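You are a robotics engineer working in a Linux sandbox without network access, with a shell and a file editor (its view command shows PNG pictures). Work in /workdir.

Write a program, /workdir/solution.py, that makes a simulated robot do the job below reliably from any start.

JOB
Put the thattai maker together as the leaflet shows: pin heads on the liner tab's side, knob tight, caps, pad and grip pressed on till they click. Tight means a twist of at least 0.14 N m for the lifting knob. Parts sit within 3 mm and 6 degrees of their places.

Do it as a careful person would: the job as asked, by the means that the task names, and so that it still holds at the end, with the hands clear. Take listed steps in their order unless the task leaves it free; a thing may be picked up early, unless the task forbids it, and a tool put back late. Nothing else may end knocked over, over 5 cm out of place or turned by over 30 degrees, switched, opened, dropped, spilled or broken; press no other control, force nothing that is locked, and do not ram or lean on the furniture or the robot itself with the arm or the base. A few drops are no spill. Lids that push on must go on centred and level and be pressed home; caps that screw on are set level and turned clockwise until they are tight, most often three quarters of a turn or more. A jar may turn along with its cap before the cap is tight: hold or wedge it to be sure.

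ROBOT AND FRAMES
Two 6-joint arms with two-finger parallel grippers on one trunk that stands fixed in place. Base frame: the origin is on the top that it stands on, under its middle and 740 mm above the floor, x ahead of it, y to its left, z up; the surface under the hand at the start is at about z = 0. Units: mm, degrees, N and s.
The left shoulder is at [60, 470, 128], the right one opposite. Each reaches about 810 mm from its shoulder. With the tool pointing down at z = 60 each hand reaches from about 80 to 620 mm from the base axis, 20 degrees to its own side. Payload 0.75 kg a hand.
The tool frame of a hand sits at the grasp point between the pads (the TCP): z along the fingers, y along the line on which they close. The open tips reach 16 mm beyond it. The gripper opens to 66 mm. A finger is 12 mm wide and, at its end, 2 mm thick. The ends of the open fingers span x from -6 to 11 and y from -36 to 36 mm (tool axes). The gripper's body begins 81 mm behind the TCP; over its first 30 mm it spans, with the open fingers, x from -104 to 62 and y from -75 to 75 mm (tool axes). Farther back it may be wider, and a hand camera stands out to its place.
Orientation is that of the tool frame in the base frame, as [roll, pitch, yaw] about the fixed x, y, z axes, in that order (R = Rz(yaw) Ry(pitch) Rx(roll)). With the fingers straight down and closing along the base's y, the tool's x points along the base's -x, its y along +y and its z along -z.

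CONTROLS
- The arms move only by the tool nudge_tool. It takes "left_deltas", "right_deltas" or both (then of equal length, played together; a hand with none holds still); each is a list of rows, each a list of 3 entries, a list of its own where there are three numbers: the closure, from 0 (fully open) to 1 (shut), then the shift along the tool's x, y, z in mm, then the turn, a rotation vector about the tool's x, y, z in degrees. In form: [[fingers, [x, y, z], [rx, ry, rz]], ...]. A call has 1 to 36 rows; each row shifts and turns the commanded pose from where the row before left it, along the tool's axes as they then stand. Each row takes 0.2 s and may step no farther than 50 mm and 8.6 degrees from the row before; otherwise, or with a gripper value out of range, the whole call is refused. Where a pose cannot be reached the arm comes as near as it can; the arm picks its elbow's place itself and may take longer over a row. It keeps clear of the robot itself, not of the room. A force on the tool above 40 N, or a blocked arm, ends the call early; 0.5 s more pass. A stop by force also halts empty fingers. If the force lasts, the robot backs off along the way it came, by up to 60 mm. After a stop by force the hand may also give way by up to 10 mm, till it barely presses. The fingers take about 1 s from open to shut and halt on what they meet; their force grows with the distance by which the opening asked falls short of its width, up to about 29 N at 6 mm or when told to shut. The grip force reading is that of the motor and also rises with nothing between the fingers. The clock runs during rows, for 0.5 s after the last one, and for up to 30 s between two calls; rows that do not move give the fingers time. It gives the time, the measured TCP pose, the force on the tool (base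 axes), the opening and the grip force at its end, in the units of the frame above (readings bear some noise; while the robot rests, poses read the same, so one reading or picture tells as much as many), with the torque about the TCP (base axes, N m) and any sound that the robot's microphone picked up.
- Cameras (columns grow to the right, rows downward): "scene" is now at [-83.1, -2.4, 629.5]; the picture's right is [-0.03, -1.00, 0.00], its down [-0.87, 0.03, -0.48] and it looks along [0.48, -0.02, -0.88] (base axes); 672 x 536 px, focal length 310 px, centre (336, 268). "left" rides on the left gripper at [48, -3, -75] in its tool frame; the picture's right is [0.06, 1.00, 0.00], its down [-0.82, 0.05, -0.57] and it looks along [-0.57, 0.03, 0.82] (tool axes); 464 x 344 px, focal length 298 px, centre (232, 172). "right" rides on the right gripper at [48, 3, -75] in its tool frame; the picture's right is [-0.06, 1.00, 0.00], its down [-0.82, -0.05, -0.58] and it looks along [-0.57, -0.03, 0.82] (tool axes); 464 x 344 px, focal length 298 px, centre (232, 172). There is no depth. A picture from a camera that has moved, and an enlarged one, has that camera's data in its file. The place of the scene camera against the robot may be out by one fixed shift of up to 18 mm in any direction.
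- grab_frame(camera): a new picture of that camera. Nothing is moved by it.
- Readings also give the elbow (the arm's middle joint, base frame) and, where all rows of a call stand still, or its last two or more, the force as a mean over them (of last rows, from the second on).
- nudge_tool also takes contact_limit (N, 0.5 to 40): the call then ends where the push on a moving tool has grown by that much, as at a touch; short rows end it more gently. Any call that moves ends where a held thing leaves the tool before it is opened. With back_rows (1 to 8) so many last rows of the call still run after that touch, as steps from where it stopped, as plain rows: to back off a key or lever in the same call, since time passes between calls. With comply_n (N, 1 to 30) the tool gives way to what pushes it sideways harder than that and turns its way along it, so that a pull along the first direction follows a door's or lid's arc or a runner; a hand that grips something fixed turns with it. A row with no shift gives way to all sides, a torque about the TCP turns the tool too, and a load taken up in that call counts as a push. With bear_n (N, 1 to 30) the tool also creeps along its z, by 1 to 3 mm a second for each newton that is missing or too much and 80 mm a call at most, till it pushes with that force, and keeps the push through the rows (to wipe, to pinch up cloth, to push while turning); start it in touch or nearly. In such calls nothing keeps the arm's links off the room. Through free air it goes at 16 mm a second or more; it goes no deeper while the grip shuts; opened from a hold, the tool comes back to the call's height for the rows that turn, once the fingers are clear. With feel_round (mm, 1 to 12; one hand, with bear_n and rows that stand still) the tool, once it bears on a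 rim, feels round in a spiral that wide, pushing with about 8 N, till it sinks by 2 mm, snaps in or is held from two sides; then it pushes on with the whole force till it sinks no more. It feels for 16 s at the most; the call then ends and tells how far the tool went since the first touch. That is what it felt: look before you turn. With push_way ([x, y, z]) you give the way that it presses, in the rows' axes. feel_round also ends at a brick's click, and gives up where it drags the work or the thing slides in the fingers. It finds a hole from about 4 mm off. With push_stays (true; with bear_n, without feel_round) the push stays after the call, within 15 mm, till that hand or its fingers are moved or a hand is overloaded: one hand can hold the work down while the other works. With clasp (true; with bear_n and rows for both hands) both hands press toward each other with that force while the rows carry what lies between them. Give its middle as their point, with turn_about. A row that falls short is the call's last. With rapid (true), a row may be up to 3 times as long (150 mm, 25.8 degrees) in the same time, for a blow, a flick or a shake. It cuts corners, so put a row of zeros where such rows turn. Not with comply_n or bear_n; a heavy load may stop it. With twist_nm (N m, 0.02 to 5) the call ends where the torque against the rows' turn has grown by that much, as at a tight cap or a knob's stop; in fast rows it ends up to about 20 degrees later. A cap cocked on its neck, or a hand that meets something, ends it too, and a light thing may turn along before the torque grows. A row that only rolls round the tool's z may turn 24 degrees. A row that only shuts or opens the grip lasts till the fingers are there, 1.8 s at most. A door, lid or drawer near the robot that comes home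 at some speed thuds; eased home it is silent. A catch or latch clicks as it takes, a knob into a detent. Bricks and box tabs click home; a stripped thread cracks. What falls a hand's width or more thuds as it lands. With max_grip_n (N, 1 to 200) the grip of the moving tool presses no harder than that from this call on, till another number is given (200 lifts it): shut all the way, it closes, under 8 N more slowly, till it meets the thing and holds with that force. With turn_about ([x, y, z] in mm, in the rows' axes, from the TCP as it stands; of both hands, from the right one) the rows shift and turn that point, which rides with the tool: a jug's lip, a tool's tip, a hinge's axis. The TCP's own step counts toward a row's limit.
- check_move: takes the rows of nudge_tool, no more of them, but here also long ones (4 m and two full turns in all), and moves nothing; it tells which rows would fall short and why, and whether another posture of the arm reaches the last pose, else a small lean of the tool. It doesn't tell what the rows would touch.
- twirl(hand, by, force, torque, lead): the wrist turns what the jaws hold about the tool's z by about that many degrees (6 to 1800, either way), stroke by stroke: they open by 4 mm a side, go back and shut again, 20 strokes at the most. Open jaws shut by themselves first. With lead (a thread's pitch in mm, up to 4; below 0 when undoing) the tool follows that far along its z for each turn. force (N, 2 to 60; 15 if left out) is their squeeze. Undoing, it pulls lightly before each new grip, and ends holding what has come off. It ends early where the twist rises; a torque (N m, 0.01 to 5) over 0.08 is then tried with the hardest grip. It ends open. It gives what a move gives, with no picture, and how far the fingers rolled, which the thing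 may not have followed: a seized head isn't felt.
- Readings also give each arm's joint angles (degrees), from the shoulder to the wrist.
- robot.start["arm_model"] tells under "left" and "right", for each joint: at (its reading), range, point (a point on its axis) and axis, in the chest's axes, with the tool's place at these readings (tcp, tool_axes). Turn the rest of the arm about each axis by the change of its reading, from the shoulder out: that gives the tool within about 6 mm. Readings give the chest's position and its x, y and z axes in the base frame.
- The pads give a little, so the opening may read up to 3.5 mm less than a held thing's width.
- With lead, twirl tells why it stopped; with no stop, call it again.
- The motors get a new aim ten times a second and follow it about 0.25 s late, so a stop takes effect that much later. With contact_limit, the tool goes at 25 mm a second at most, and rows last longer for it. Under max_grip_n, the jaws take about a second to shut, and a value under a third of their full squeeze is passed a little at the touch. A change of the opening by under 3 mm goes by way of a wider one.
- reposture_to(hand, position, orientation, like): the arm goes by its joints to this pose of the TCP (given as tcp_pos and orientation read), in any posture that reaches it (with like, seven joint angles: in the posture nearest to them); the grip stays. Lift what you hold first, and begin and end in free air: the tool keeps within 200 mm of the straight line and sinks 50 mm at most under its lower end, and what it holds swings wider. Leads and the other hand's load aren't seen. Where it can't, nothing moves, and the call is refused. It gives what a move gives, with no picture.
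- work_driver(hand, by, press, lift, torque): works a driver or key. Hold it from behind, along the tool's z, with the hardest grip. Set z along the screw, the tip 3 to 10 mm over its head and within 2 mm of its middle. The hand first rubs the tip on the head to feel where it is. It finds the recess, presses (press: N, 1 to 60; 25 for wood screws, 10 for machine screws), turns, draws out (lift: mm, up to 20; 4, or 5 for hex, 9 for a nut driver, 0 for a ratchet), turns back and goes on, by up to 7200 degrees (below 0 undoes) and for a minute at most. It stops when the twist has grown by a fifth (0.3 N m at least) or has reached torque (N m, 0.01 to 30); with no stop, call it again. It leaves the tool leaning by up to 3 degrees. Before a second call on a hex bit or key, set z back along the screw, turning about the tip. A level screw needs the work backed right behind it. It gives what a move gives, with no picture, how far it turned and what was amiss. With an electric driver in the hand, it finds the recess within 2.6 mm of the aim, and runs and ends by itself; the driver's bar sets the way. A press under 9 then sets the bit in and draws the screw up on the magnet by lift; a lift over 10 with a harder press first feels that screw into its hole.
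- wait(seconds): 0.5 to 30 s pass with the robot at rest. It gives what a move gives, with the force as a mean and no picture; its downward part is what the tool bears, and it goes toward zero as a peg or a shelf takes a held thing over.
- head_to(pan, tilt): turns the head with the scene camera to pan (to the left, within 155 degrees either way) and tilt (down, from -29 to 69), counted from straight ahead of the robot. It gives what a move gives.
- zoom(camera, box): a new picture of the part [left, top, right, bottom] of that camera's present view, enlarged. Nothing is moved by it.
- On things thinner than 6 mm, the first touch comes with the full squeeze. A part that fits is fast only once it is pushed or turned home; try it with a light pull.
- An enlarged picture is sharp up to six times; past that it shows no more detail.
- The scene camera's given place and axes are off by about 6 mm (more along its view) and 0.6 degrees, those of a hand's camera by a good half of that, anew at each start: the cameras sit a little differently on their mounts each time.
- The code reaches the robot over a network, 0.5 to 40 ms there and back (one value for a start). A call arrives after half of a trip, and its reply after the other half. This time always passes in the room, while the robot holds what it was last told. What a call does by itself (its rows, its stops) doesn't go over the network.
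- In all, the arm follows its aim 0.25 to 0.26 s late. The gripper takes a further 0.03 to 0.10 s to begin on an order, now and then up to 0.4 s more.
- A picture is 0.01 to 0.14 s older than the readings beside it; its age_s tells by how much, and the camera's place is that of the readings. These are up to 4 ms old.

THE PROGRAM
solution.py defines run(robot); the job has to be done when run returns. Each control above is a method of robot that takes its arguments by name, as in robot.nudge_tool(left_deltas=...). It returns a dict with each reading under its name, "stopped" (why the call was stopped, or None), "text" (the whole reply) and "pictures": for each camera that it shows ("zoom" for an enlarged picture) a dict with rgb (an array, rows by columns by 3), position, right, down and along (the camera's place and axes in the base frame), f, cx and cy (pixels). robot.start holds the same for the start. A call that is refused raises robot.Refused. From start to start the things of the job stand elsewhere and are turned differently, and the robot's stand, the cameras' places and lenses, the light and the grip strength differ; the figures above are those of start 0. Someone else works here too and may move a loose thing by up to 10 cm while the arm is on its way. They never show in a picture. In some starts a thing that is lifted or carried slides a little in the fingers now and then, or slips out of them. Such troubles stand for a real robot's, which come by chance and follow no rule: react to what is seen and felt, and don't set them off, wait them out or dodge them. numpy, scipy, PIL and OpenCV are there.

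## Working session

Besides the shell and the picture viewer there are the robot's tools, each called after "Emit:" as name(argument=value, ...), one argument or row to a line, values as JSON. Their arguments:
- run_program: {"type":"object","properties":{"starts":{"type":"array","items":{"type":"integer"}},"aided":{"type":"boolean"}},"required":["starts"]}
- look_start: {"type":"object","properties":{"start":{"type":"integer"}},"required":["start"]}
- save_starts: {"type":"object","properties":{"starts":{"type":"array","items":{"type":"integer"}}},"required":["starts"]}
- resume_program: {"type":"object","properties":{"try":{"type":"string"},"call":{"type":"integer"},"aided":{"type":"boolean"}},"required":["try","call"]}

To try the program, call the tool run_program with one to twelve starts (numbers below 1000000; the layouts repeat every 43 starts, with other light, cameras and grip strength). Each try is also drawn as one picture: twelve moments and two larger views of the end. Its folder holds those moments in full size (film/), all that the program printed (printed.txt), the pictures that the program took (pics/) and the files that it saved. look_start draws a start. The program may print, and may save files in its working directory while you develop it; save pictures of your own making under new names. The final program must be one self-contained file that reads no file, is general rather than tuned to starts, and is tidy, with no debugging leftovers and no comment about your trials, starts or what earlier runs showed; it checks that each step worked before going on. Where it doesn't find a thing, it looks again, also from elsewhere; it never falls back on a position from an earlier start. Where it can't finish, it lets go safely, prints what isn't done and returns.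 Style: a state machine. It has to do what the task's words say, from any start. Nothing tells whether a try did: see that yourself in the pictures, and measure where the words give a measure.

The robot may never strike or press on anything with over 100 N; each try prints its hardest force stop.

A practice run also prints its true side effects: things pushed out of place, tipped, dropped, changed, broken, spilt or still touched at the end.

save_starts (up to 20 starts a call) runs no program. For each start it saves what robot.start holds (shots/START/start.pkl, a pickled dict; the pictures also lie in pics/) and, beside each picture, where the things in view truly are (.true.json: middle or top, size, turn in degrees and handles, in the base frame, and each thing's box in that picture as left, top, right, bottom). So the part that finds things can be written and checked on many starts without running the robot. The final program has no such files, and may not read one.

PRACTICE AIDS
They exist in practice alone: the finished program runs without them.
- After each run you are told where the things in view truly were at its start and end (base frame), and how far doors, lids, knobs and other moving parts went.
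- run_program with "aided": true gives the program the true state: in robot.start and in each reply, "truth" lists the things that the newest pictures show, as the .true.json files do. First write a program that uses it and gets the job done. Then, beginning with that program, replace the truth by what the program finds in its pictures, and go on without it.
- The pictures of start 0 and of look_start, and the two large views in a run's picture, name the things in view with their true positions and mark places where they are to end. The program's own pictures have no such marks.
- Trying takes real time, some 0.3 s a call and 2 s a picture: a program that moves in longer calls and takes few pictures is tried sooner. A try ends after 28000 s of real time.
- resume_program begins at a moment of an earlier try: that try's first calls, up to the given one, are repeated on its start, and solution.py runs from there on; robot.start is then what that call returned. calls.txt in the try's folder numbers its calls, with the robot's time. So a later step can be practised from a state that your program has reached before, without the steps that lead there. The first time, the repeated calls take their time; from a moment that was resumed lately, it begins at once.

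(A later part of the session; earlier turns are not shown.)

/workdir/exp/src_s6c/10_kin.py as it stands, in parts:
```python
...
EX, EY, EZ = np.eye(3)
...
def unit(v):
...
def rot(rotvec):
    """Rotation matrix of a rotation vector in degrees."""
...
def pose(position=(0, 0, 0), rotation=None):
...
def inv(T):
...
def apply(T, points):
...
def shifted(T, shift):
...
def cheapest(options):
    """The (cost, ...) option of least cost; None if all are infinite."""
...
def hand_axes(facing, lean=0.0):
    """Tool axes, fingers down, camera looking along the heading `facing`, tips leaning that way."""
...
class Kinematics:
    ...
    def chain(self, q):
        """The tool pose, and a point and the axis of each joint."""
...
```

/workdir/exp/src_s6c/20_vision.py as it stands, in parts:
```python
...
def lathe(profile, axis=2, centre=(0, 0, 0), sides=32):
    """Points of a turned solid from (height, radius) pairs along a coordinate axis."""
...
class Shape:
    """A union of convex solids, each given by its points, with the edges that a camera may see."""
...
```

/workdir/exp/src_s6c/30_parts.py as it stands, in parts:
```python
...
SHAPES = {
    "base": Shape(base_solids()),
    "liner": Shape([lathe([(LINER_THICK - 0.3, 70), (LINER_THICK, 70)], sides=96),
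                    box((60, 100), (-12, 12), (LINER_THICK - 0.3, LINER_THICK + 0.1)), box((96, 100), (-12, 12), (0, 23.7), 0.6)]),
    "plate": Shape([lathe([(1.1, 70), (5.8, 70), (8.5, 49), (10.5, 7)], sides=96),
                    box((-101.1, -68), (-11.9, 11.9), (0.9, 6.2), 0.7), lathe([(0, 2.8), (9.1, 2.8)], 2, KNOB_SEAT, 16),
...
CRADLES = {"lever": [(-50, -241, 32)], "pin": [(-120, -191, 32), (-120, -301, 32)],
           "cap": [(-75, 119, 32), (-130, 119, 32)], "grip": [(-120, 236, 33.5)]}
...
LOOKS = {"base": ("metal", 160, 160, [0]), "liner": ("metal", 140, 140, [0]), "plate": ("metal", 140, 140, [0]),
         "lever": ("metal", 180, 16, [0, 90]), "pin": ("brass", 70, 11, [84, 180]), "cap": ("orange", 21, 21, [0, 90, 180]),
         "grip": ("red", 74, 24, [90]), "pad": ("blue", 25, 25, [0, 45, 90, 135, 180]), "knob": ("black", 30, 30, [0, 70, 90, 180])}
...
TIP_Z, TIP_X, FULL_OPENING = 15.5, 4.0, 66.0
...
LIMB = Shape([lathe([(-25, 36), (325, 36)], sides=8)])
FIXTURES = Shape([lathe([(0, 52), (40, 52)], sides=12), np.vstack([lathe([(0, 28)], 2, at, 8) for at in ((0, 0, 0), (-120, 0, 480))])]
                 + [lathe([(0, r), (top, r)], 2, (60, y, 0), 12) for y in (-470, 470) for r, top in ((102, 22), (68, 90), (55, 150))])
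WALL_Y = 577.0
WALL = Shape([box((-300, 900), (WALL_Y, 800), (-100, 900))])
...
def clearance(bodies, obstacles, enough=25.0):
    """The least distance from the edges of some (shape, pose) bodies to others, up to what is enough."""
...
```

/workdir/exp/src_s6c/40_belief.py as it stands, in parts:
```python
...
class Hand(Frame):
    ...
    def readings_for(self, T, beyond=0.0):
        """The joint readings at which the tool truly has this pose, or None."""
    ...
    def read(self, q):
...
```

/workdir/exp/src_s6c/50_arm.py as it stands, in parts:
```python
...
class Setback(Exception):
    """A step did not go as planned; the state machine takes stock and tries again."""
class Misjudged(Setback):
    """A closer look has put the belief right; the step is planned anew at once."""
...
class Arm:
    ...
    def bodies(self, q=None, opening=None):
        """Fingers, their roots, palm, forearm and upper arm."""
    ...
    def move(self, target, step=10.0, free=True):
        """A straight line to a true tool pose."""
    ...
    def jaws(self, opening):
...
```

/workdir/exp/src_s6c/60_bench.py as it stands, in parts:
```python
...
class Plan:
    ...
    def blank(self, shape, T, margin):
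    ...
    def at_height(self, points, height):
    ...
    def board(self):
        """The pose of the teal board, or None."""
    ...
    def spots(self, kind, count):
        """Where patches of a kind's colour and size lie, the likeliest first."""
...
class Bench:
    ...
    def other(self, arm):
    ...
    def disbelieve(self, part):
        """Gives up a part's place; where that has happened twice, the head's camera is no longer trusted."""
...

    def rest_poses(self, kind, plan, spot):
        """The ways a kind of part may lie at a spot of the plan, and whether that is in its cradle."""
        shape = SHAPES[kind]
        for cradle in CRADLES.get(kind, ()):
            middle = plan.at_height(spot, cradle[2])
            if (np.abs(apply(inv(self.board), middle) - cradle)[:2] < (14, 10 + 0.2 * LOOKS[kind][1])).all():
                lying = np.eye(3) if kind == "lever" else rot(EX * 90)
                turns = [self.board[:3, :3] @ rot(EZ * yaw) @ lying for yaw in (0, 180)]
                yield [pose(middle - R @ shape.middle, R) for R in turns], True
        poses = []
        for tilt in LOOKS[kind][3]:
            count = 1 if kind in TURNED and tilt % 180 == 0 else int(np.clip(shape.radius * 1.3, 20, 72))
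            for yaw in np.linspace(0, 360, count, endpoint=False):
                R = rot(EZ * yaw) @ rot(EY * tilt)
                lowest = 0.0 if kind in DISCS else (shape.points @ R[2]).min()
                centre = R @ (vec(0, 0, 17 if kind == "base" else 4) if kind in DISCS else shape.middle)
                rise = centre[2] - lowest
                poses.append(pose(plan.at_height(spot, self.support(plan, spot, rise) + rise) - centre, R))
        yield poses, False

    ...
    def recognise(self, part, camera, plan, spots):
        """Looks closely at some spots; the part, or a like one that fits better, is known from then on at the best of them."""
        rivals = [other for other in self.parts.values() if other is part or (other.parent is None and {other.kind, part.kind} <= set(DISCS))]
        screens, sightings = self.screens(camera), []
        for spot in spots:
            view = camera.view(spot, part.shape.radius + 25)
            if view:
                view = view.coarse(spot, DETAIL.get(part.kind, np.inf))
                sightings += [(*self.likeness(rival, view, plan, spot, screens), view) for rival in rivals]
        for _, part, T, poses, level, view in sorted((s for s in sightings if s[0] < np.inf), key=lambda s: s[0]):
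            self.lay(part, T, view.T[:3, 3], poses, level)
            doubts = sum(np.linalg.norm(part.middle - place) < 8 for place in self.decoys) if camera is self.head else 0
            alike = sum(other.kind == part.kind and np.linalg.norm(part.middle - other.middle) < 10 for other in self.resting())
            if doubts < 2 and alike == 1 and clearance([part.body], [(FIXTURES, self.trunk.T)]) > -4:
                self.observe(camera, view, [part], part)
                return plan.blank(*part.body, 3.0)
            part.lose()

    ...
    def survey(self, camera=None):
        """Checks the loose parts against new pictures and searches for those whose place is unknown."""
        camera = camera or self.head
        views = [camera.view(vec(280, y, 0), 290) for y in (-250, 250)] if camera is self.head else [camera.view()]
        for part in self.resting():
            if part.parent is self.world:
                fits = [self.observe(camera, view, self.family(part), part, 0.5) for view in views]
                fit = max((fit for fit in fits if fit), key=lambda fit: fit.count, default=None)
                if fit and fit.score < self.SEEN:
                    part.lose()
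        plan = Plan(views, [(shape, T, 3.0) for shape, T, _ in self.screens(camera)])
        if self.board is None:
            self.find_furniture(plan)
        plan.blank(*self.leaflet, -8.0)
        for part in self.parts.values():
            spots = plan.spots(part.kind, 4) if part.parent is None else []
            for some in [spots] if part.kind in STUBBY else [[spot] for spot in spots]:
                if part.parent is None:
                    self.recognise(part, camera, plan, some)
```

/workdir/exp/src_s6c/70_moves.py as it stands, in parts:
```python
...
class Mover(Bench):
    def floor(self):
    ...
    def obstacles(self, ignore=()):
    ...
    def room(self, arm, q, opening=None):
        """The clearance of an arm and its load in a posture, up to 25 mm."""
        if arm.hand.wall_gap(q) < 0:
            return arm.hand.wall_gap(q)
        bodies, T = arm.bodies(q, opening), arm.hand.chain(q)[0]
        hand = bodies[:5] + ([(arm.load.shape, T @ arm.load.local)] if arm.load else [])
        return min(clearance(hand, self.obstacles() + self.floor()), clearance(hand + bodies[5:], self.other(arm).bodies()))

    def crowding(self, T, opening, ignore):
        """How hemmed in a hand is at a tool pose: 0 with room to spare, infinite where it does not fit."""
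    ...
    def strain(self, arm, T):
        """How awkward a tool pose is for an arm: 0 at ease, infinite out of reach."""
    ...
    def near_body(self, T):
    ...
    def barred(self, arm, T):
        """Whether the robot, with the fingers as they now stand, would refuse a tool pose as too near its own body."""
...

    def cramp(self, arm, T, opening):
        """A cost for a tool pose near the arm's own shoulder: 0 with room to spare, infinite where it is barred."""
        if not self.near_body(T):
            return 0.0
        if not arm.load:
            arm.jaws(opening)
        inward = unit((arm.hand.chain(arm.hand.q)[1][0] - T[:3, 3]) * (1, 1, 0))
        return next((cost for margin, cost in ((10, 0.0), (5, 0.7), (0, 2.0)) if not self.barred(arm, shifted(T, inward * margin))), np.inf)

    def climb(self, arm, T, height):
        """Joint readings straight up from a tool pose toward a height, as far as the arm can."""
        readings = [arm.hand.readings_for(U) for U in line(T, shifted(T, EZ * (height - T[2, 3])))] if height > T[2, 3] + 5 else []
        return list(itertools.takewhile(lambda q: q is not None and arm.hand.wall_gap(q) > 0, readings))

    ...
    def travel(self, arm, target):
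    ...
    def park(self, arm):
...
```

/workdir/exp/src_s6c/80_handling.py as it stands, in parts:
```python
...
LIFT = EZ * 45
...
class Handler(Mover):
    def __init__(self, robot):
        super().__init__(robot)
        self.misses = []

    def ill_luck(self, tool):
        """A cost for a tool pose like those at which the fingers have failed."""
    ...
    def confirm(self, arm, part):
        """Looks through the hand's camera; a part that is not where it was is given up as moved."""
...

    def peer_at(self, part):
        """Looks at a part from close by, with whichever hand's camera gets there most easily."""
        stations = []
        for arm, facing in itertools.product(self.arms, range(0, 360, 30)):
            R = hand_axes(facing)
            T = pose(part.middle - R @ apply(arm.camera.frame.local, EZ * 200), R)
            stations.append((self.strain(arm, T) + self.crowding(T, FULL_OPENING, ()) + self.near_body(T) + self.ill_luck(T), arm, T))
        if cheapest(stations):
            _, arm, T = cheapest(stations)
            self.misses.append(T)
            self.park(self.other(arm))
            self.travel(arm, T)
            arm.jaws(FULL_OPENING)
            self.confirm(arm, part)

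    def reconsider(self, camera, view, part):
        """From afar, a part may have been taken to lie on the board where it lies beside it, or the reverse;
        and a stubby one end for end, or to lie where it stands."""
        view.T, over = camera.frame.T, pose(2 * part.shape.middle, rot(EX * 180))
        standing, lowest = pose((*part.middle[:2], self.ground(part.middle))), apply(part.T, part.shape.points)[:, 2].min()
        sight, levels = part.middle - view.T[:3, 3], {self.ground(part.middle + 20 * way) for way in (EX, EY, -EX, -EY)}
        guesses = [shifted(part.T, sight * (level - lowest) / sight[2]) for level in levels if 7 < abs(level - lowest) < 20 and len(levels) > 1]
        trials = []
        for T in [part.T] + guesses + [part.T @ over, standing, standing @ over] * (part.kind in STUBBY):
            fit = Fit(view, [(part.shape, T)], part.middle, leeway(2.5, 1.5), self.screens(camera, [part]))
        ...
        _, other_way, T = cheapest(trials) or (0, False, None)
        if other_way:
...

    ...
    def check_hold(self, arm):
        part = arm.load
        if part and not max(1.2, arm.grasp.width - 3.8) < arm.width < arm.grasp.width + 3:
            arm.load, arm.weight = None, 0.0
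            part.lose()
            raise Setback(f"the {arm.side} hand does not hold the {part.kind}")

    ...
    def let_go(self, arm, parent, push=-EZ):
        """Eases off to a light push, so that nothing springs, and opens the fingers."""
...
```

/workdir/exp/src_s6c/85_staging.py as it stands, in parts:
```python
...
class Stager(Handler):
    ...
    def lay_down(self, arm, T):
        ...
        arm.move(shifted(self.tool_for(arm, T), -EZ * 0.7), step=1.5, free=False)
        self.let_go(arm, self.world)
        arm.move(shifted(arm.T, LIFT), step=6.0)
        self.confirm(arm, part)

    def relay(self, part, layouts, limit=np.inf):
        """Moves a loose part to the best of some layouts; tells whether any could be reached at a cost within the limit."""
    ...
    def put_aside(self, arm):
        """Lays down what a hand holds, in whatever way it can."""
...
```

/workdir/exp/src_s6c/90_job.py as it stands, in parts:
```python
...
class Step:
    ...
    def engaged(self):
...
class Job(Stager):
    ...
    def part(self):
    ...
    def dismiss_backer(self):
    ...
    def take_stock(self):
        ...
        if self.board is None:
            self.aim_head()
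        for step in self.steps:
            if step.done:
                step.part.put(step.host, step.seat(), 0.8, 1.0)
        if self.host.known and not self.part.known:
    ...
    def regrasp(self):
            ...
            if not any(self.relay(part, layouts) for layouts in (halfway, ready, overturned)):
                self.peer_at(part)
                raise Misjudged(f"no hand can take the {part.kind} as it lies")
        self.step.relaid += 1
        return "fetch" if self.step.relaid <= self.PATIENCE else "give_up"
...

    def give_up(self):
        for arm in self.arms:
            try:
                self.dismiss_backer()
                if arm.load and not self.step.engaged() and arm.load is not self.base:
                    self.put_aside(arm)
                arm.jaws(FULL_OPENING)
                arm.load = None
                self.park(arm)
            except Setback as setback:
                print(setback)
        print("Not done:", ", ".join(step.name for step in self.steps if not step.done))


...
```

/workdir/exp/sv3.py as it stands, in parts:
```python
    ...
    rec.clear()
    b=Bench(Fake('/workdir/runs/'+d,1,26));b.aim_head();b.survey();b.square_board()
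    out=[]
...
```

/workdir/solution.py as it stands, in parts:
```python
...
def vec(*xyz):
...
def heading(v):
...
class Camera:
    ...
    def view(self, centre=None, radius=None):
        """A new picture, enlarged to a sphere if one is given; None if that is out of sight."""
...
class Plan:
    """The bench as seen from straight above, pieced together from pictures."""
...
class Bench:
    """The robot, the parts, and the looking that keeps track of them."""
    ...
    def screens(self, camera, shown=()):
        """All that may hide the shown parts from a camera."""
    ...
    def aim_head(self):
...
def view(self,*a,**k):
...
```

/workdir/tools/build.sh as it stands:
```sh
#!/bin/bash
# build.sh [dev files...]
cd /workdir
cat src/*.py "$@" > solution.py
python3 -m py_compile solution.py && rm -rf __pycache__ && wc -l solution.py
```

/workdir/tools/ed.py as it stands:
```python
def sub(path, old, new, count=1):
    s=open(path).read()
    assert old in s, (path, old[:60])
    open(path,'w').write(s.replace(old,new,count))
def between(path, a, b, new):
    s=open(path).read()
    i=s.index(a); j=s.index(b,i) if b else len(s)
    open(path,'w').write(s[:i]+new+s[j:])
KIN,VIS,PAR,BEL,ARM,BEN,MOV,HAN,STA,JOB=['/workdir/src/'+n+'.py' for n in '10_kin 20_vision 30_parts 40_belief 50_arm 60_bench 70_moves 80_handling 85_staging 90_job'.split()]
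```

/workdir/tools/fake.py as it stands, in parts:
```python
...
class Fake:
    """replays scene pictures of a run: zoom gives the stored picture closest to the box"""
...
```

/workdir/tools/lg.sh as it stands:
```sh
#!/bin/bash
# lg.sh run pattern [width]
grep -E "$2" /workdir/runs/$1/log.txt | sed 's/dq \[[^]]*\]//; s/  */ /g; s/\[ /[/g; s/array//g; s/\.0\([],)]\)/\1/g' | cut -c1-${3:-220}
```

```bash
cd /workdir && cat > /tmp/e.py <<'E'
exec(open('/workdir/tools/ed.py').read())
sub(BEN,"plan.blank(*self.leaflet, -8.0)","plan.blank(*self.leaflet, 2.0)")
between(BEN,"    def rest_poses(self","        poses = []\n",'''    def in_cradle(self, kind, plan, spot):
        """The middle of a part seen at a spot of the plan, if one of its kind's cradles is there."""
        for cradle in CRADLES.get(kind, ()):
            middle = plan.at_height(spot, cradle[2])
            if (np.abs(apply(inv(self.board), middle) - cradle)[:2] < (14, 10 + 0.2 * LOOKS[kind][1])).all():
                return middle
        return None

    def rest_poses(self, kind, plan, spot):
        """The ways a kind of part may lie at a spot of the plan, and whether that is in its cradle."""
        shape, middle = SHAPES[kind], self.in_cradle(kind, plan, spot)
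        if middle is not None:
            lying = np.eye(3) if kind == "lever" else rot(EX * 90)
            turns = [self.board[:3, :3] @ rot(EZ * yaw) @ lying for yaw in (0, 180)]
            yield [pose(middle - R @ shape.middle, R) for R in turns], True
''')
sub(BEN,'''            spots = plan.spots(part.kind, 4) if part.parent is None else []
''','''            spots = plan.spots(part.kind, 4) if part.parent is None else []
            spots.sort(key=lambda spot: self.in_cradle(part.kind, plan, spot) is None)
''')
sub(BEN,"clearance([part.body], [(FIXTURES, self.trunk.T)]) > -4:","clearance([part.body], [(FIXTURES, self.trunk.T), self.leaflet]) > -4:")
sub(PAR,'''FIXTURES = Shape([lathe([(0, 52), (40, 52)], sides=12), np.vstack([lathe([(0, 28)], 2, at, 8) for at in ((0, 0, 0), (-120, 0, 480))])]
                 + [lathe([(0, r), (top, r)], 2, (60, y, 0), 12) for y in (-470, 470) for r, top in ((102, 22), (68, 90), (55, 150))])
''','''MAST = [lathe([(0, 52), (40, 52)], sides=12), np.vstack([lathe([(0, 28)], 2, at, 8) for at in ((0, 0, 0), (-120, 0, 480))])]
FEET = [lathe([(0, r), (top, r)], 2, (60, y, 0), 12) for y in (-470, 470) for r, top in ((102, 22), (68, 90), (55, 150))]
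POLE, FIXTURES = Shape(MAST), Shape(MAST + FEET)
''')
sub(MOV,'''        return min(clearance(hand, self.obstacles() + self.floor()), clearance(hand + bodies[5:], self.other(arm).bodies()))
''','''        return min(clearance(hand, self.obstacles() + self.floor()), clearance(hand + bodies[5:], self.other(arm).bodies()),
                   self.pole_gap(bodies[5]))

    def pole_gap(self, forearm):
        """How much farther from the camera's pole a forearm is than the robot demands, up to 25 mm."""
        return clearance([forearm], [(POLE, self.trunk.T)], 45.0) - 20
''')
between(MOV,"    def cramp(self","    def climb",'''    def cramp(self, arm, T, opening):
        """A cost for a tool pose near the robot's own body: 0 with room to spare, infinite where it is barred."""
        q = arm.hand.readings_for(T)
        ease = 0.0 if q is None else self.pole_gap(arm.bodies(q)[5]) / 25
        if ease < 0.2 or not self.near_body(T):
            return np.inf if ease < 0.2 else 2 * (1 - ease)
        if not arm.load:
            arm.jaws(opening)
        inward = unit((arm.hand.chain(q)[1][0] - T[:3, 3]) * (1, 1, 0))
        costs = (cost for margin, cost in ((10, 0.0), (5, 0.7), (0, 2.0)) if not self.barred(arm, shifted(T, inward * margin)))
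        return 2 * (1 - ease) + next(costs, np.inf)

''')
sub(HAN,"        self.misses = []\n","        self.misses, self.suspect = [], None\n")
between(HAN,"    def peer_at(self","    def reconsider",'''    def question(self, part):
        """A part that no hand can take is looked at from close by; where that does not help, the sighting is given up."""
        stations = []
        for arm, facing in itertools.product(self.arms, range(0, 360, 30)):
            R = hand_axes(facing)
            T = pose(part.middle - R @ apply(arm.camera.frame.local, EZ * 200), R)
            stations.append((self.strain(arm, T) + self.crowding(T, FULL_OPENING, ()) + self.near_body(T) + self.ill_luck(T), arm, T))
        self.suspect = part if cheapest(stations) and part is not self.suspect else None
        if self.suspect is None:
            self.disbelieve(part)
            raise Setback(f"no hand can take the {part.kind} as it lies")
        _, arm, T = cheapest(stations)
        self.misses.append(T)
        self.park(self.other(arm))
        self.travel(arm, T)
        arm.jaws(FULL_OPENING)
        self.confirm(arm, part)
        raise Misjudged(f"the {part.kind} needed a closer look")

''')
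sub(JOB,'''                self.peer_at(part)
                raise Misjudged(f"no hand can take the {part.kind} as it lies")
''','''                self.question(part)
''')
sub(STA,'''        part = arm.load
        self.travel(arm, shifted(T @ arm.grasp.tool, LIFT * 0.7))
''','''        part = arm.load
        self.misses.append(T @ arm.grasp.tool)
        self.travel(arm, shifted(T @ arm.grasp.tool, LIFT * 0.7))
''')
sub(STA,'''        self.let_go(arm, self.world)
        arm.move(shifted(arm.T, LIFT), step=6.0)
        self.confirm(arm, part)
''','''        self.let_go(arm, self.world)
        self.misses.pop()
        arm.move(shifted(arm.T, LIFT), step=6.0)
        self.confirm(arm, part)
''')
between(JOB,"    def give_up(self)",'        print("Not done','''    def give_up(self):
        """Each hand has three tries to lay its load down, let go and get clear."""
        for arm in self.arms * 3:
            try:
                self.dismiss_backer()
                if arm.load and not self.step.engaged() and arm.load is not self.base:
                    self.put_aside(arm)
                arm.jaws(FULL_OPENING)
                arm.load = None
                self.park(arm)
            except Exception as setback:
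                print(setback)
''')
E
python3 /tmp/e.py && grep -n "peer_at" dev/*.py exp/dry.py; tools/build.sh dev/log.py dev/job.py; R=$(ls runs | grep -E '^0(29|32|35|39)'); time (echo $R | xargs -P2 -n7 python3 exp/sv3.py 2>&1 | grep -E 'OFF|MISS|Error|Trace' | cut -c1-250)
```

```text
2272 solution.py
start251 base:0.90 liner:0.91 plate:0.85 lever:0.76 grip:0.96 low pi:0.56 high p:0.52 low ca:0.93 high c:0.92 pad:MISSING knob:0.78 | lever [0.76]
start350 base:- liner:0.90 plate:0.83 lever:0.60(OFF [ 270. -297.   32.]) grip:0.95(OFF [199. 180.  34.]) low pin:MISSING high pin:MISSING low ca:0.92(OFF [189.  63.  32.]) high cap:MISSING pad:0.95 knob:0.92 | lever [0.6]
real	7m35.483s
user	14m32.395s
sys	0m17.804s
```

```bash
cd /workdir && tools/lg.sh 039_start350 'SURVEY|SETBACK' 220 | head -6; tools/lg.sh 029_start251 'SURVEY|SETBACK' 220 | head -3; ls runs/039_start350/pics/*.png | head -40 | xargs -n1 basename | tr '\n' ' '; python3 tools/show.py 039_start350 6 7 8 -c 3 -s 0.6 >/dev/null 2>&1
```

```text
[32 18s] SURVEY missing ['lever', 'low pin', 'high pin'] leaflet True [524. -65. 15.] base [303.1 -106.6 49. ] yaw 93.6 tilt 0.0 pad [124.1 270.2 7. ] tilt 0 hd -43 knob [123.4 189. 14. ] tilt 0 hd -157 31s
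[76 164s] SURVEY missing [] leaflet True [524. -65. 15.] base [334. -58.4 49. ] yaw -86.1 tilt 0.0 pad [123.9 270.6 7. ] tilt 0 hd -53 knob [123.2 189.3 14. ] tilt 0 hd -148 8s
[96 215s] SURVEY missing [] leaflet True [524. -65. 15.] base [326.2 -40.1 49. ] yaw -91.4 tilt 0.0 pad [123.8 270.7 7. ] tilt 0 hd -52 knob [123.1 189.3 14. ] tilt 0 hd -144 2s
[134 291s] SETBACK plate fetch the plate is not where it was @ pick pinch confirm
[139 297s] SURVEY missing [] leaflet True [524. -65. 15.] base [326.2 -40.1 49.1] yaw -91.4 tilt 0.1 pad [123.9 270.2 7. ] tilt 0 hd -65 knob [123.2 189. 14. ] tilt 0 hd -142 4s
[27 9s] SURVEY missing [] leaflet True [538. -1. -5.] base [236.7 0.7 49. ] yaw 96.5 tilt 0.0 pad [230.4 452.4 7. ] tilt 0 hd 10 knob [296.2 411.6 14. ] tilt 0 hd -140 21s
[72 147s] SURVEY missing [] leaflet True [538. -1. -5.] base [301.8 -3.7 49. ] yaw -91.7 tilt 0.0 pad [229.6 451.8 7. ] tilt 0 hd 7 knob [295.4 411.1 14. ] tilt 0 hd -127 1s
[574 1083s] SETBACK high pin insert the pin does not go in @ 
000_left.png 000_right.png 000_scene.png 007_scene.png 008_zoom.png 009_zoom.png 010_scene.png 011_zoom.png 012_zoom.png 013_zoom.png 015_zoom.png 016_zoom.png 017_zoom.png 019_zoom.png 020_zoom.png 021_zoom.png 023_zoom.png 024_zoom.png 025_zoom.png 026_zoom.png 027_zoom.png 028_zoom.png 029_zoom.png 031_zoom.png 032_zoom.png 033_zoom.png 034_zoom.png 035_zoom.png 036_zoom.png 037_zoom.png 038_zoom.png 039_left.png 043_left.png 046_left.png 050_left.png 054_right.png 057_right.png 060_right.png 064_right.png 071_right.png 
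```

View /workdir/pics/m.png

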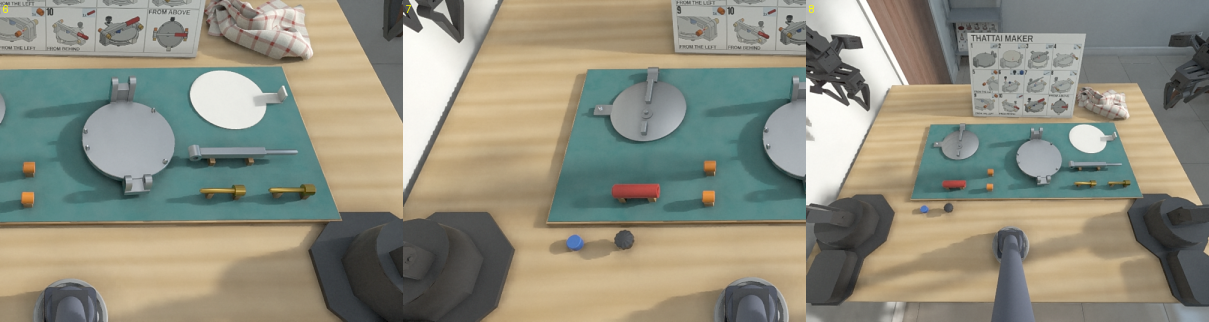

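```bash
cd /workdir && cat > /tmp/t.py <<'E'
exec(open('/workdir/exp/hdr.py').read())
os.makedirs('/tmp/sv',exist_ok=True);os.chdir('/tmp/sv')
exec(compile(open('/workdir/solution.py').read(),'solution.py','exec'));exec(open('/workdir/tools/fake.py').read())
b=Bench(Fake('/workdir/runs/039_start350',1,38));b.aim_head()
views = [b.head.view(vec(280, y, 0), 290) for y in (-250, 250)]
plan = Plan(views, [(shape, T, 3.0) for shape, T, _ in b.screens(b.head)])
B=plan.board();print(B[:3,3],heading(B[:3,0]))
im=np.dstack([plan.classes['teal']*255,plan.open*90,plan.classes['brass']*255]).astype(np.uint8)[::-1,::-1]
Image.fromarray(im).save('/workdir/pics/plan350.png')
E
python3 /tmp/t.py
```

```text
[328.44 -66.05   0.  ] 0.3978806436061859
```

View /workdir/pics/plan350.png

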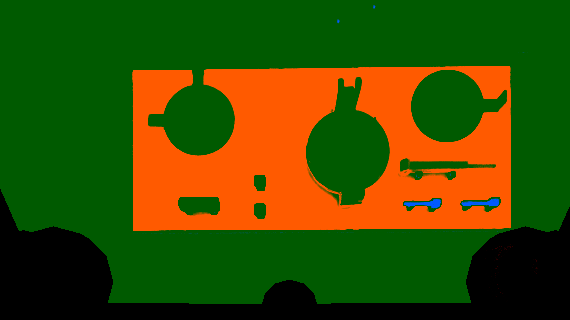

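```bash
cd /workdir && cat > /tmp/e.py <<'E'
exec(open('/workdir/tools/ed.py').read())
sub(JOB,'''            self.aim_head()
        for step''','''            self.aim_head()
            self.survey()  # the discs level the head's camera; the furniture is then found anew with it
            self.board = None
        for step''')
E
python3 /tmp/e.py; tools/build.sh dev/log.py dev/job.py; python3 exp/sv2.py 029_start251; sed -i 's/1,26));b.aim_head();b.survey();/1,38));b.aim_head();b.survey();b.board=None;b.survey();/' exp/sv3.py; python3 exp/sv3.py 039_start350 029_start251
```

```text
2274 solution.py
   pad [214. 434.  22.] pic 17 inf False
   knob [286. 402.  22.] pic 12 -26.2 (1, np.True_)
   knob [ 288. -172.   22.] pic 19 inf False
   knob [ 290. -234.   22.] pic 16 inf False
   knob [ 152. -420.   22.] pic 14 -5.4 (72, np.False_)
029_start251 ['pad'] [0. 0. 7.] tilt 0 hd 0 [296.3 411.7  14. ] tilt 0 hd -150
start350 base:- liner:0.90 plate:0.83 lever:0.60 grip:0.95 low pi:0.63 high p:0.58 low ca:0.94 high c:0.92 pad:0.90 knob:0.85 | lever [0.6]
start251 base:0.90 liner:0.91 plate:0.85 lever:0.76 grip:0.96 low pi:0.56 high p:0.52 low ca:0.93 high c:0.92 pad:0.84 knob:0.73 | lever [0.76]
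```

```bash
cd /workdir; time (seq 0 42 | xargs -P2 -n1 python3 exp/dry.py 2>&1 | cut -c1-150 | awk '{printf "%s; ", $0}')
```

```text
0 1024s cpu17 slid1 laid0 OK; 1 1026s cpu18 slid1 laid1 OK; 3 1075s cpu22 slid2 laid1 OK; 2 1057s cpu28 slid0 laid2 OK; 4 1042s cpu16 slid1 laid1 OK; 5 1021s cpu16 slid1 laid0 OK; 6 1057s cpu12 slid2 laid0 OK; 8 1037s cpu12 slid1 laid1 OK; 7 1105s cpu21 slid0 laid3 OK; 9 1038s cpu14 slid2 laid1 OK; 10 1035s cpu14 slid1 laid1 OK; 11 1017s cpu11 slid1 laid0 OK; 12 1053s cpu13 slid1 laid1 OK; 13 982s cpu10 slid0 laid0 OK; 14 1007s cpu11 slid1 laid0 OK; 15 1002s cpu10 slid1 laid0 OK; 16 1002s cpu11 slid1 laid0 OK; 17 1022s cpu11 slid1 laid0 OK; 18 1006s cpu13 slid1 laid0 OK; 19 1006s cpu12 slid1 laid0 OK; 20 1015s cpu10 slid1 laid0 OK; 21 1010s cpu12 slid0 laid1 OK; 22 1002s cpu10 slid1 laid0 OK; 24 1014s cpu11 slid1 laid0 OK; 23 1040s cpu16 slid0 laid2 OK; 26 1066s cpu14 slid2 laid1 OK; 25 1107s cpu24 slid1 laid2 OK; 27 965s cpu10 slid0 laid0 OK; 28 1014s cpu11 slid1 laid0 OK; 29 1074s cpu16 slid1 laid2 OK; 30 1124s cpu15 slid3 laid2 OK; 31 1010s cpu11 slid1 laid0 OK; 33 963s cpu10 slid0 laid0 OK; 32 1047s cpu16 slid1 laid1 OK; 34 1035s cpu11 slid0 laid1 OK; 36 1015s cpu14 slid1 laid0 OK; 35 1116s cpu27 slid1 laid3 OK; 37 969s cpu12 slid0 laid0 OK; 39 993s cpu11 slid1 laid0 OK; 38 1074s cpu18 slid2 laid1 OK; 41 1019s cpu14 slid0 laid1 OK; 40 995s cpu14 slid1 laid0 OK; 42 1006s cpu12 slid1 laid0 OK; 
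real	5m16.901s
user	10m10.510s
sys	0m5.496s
```

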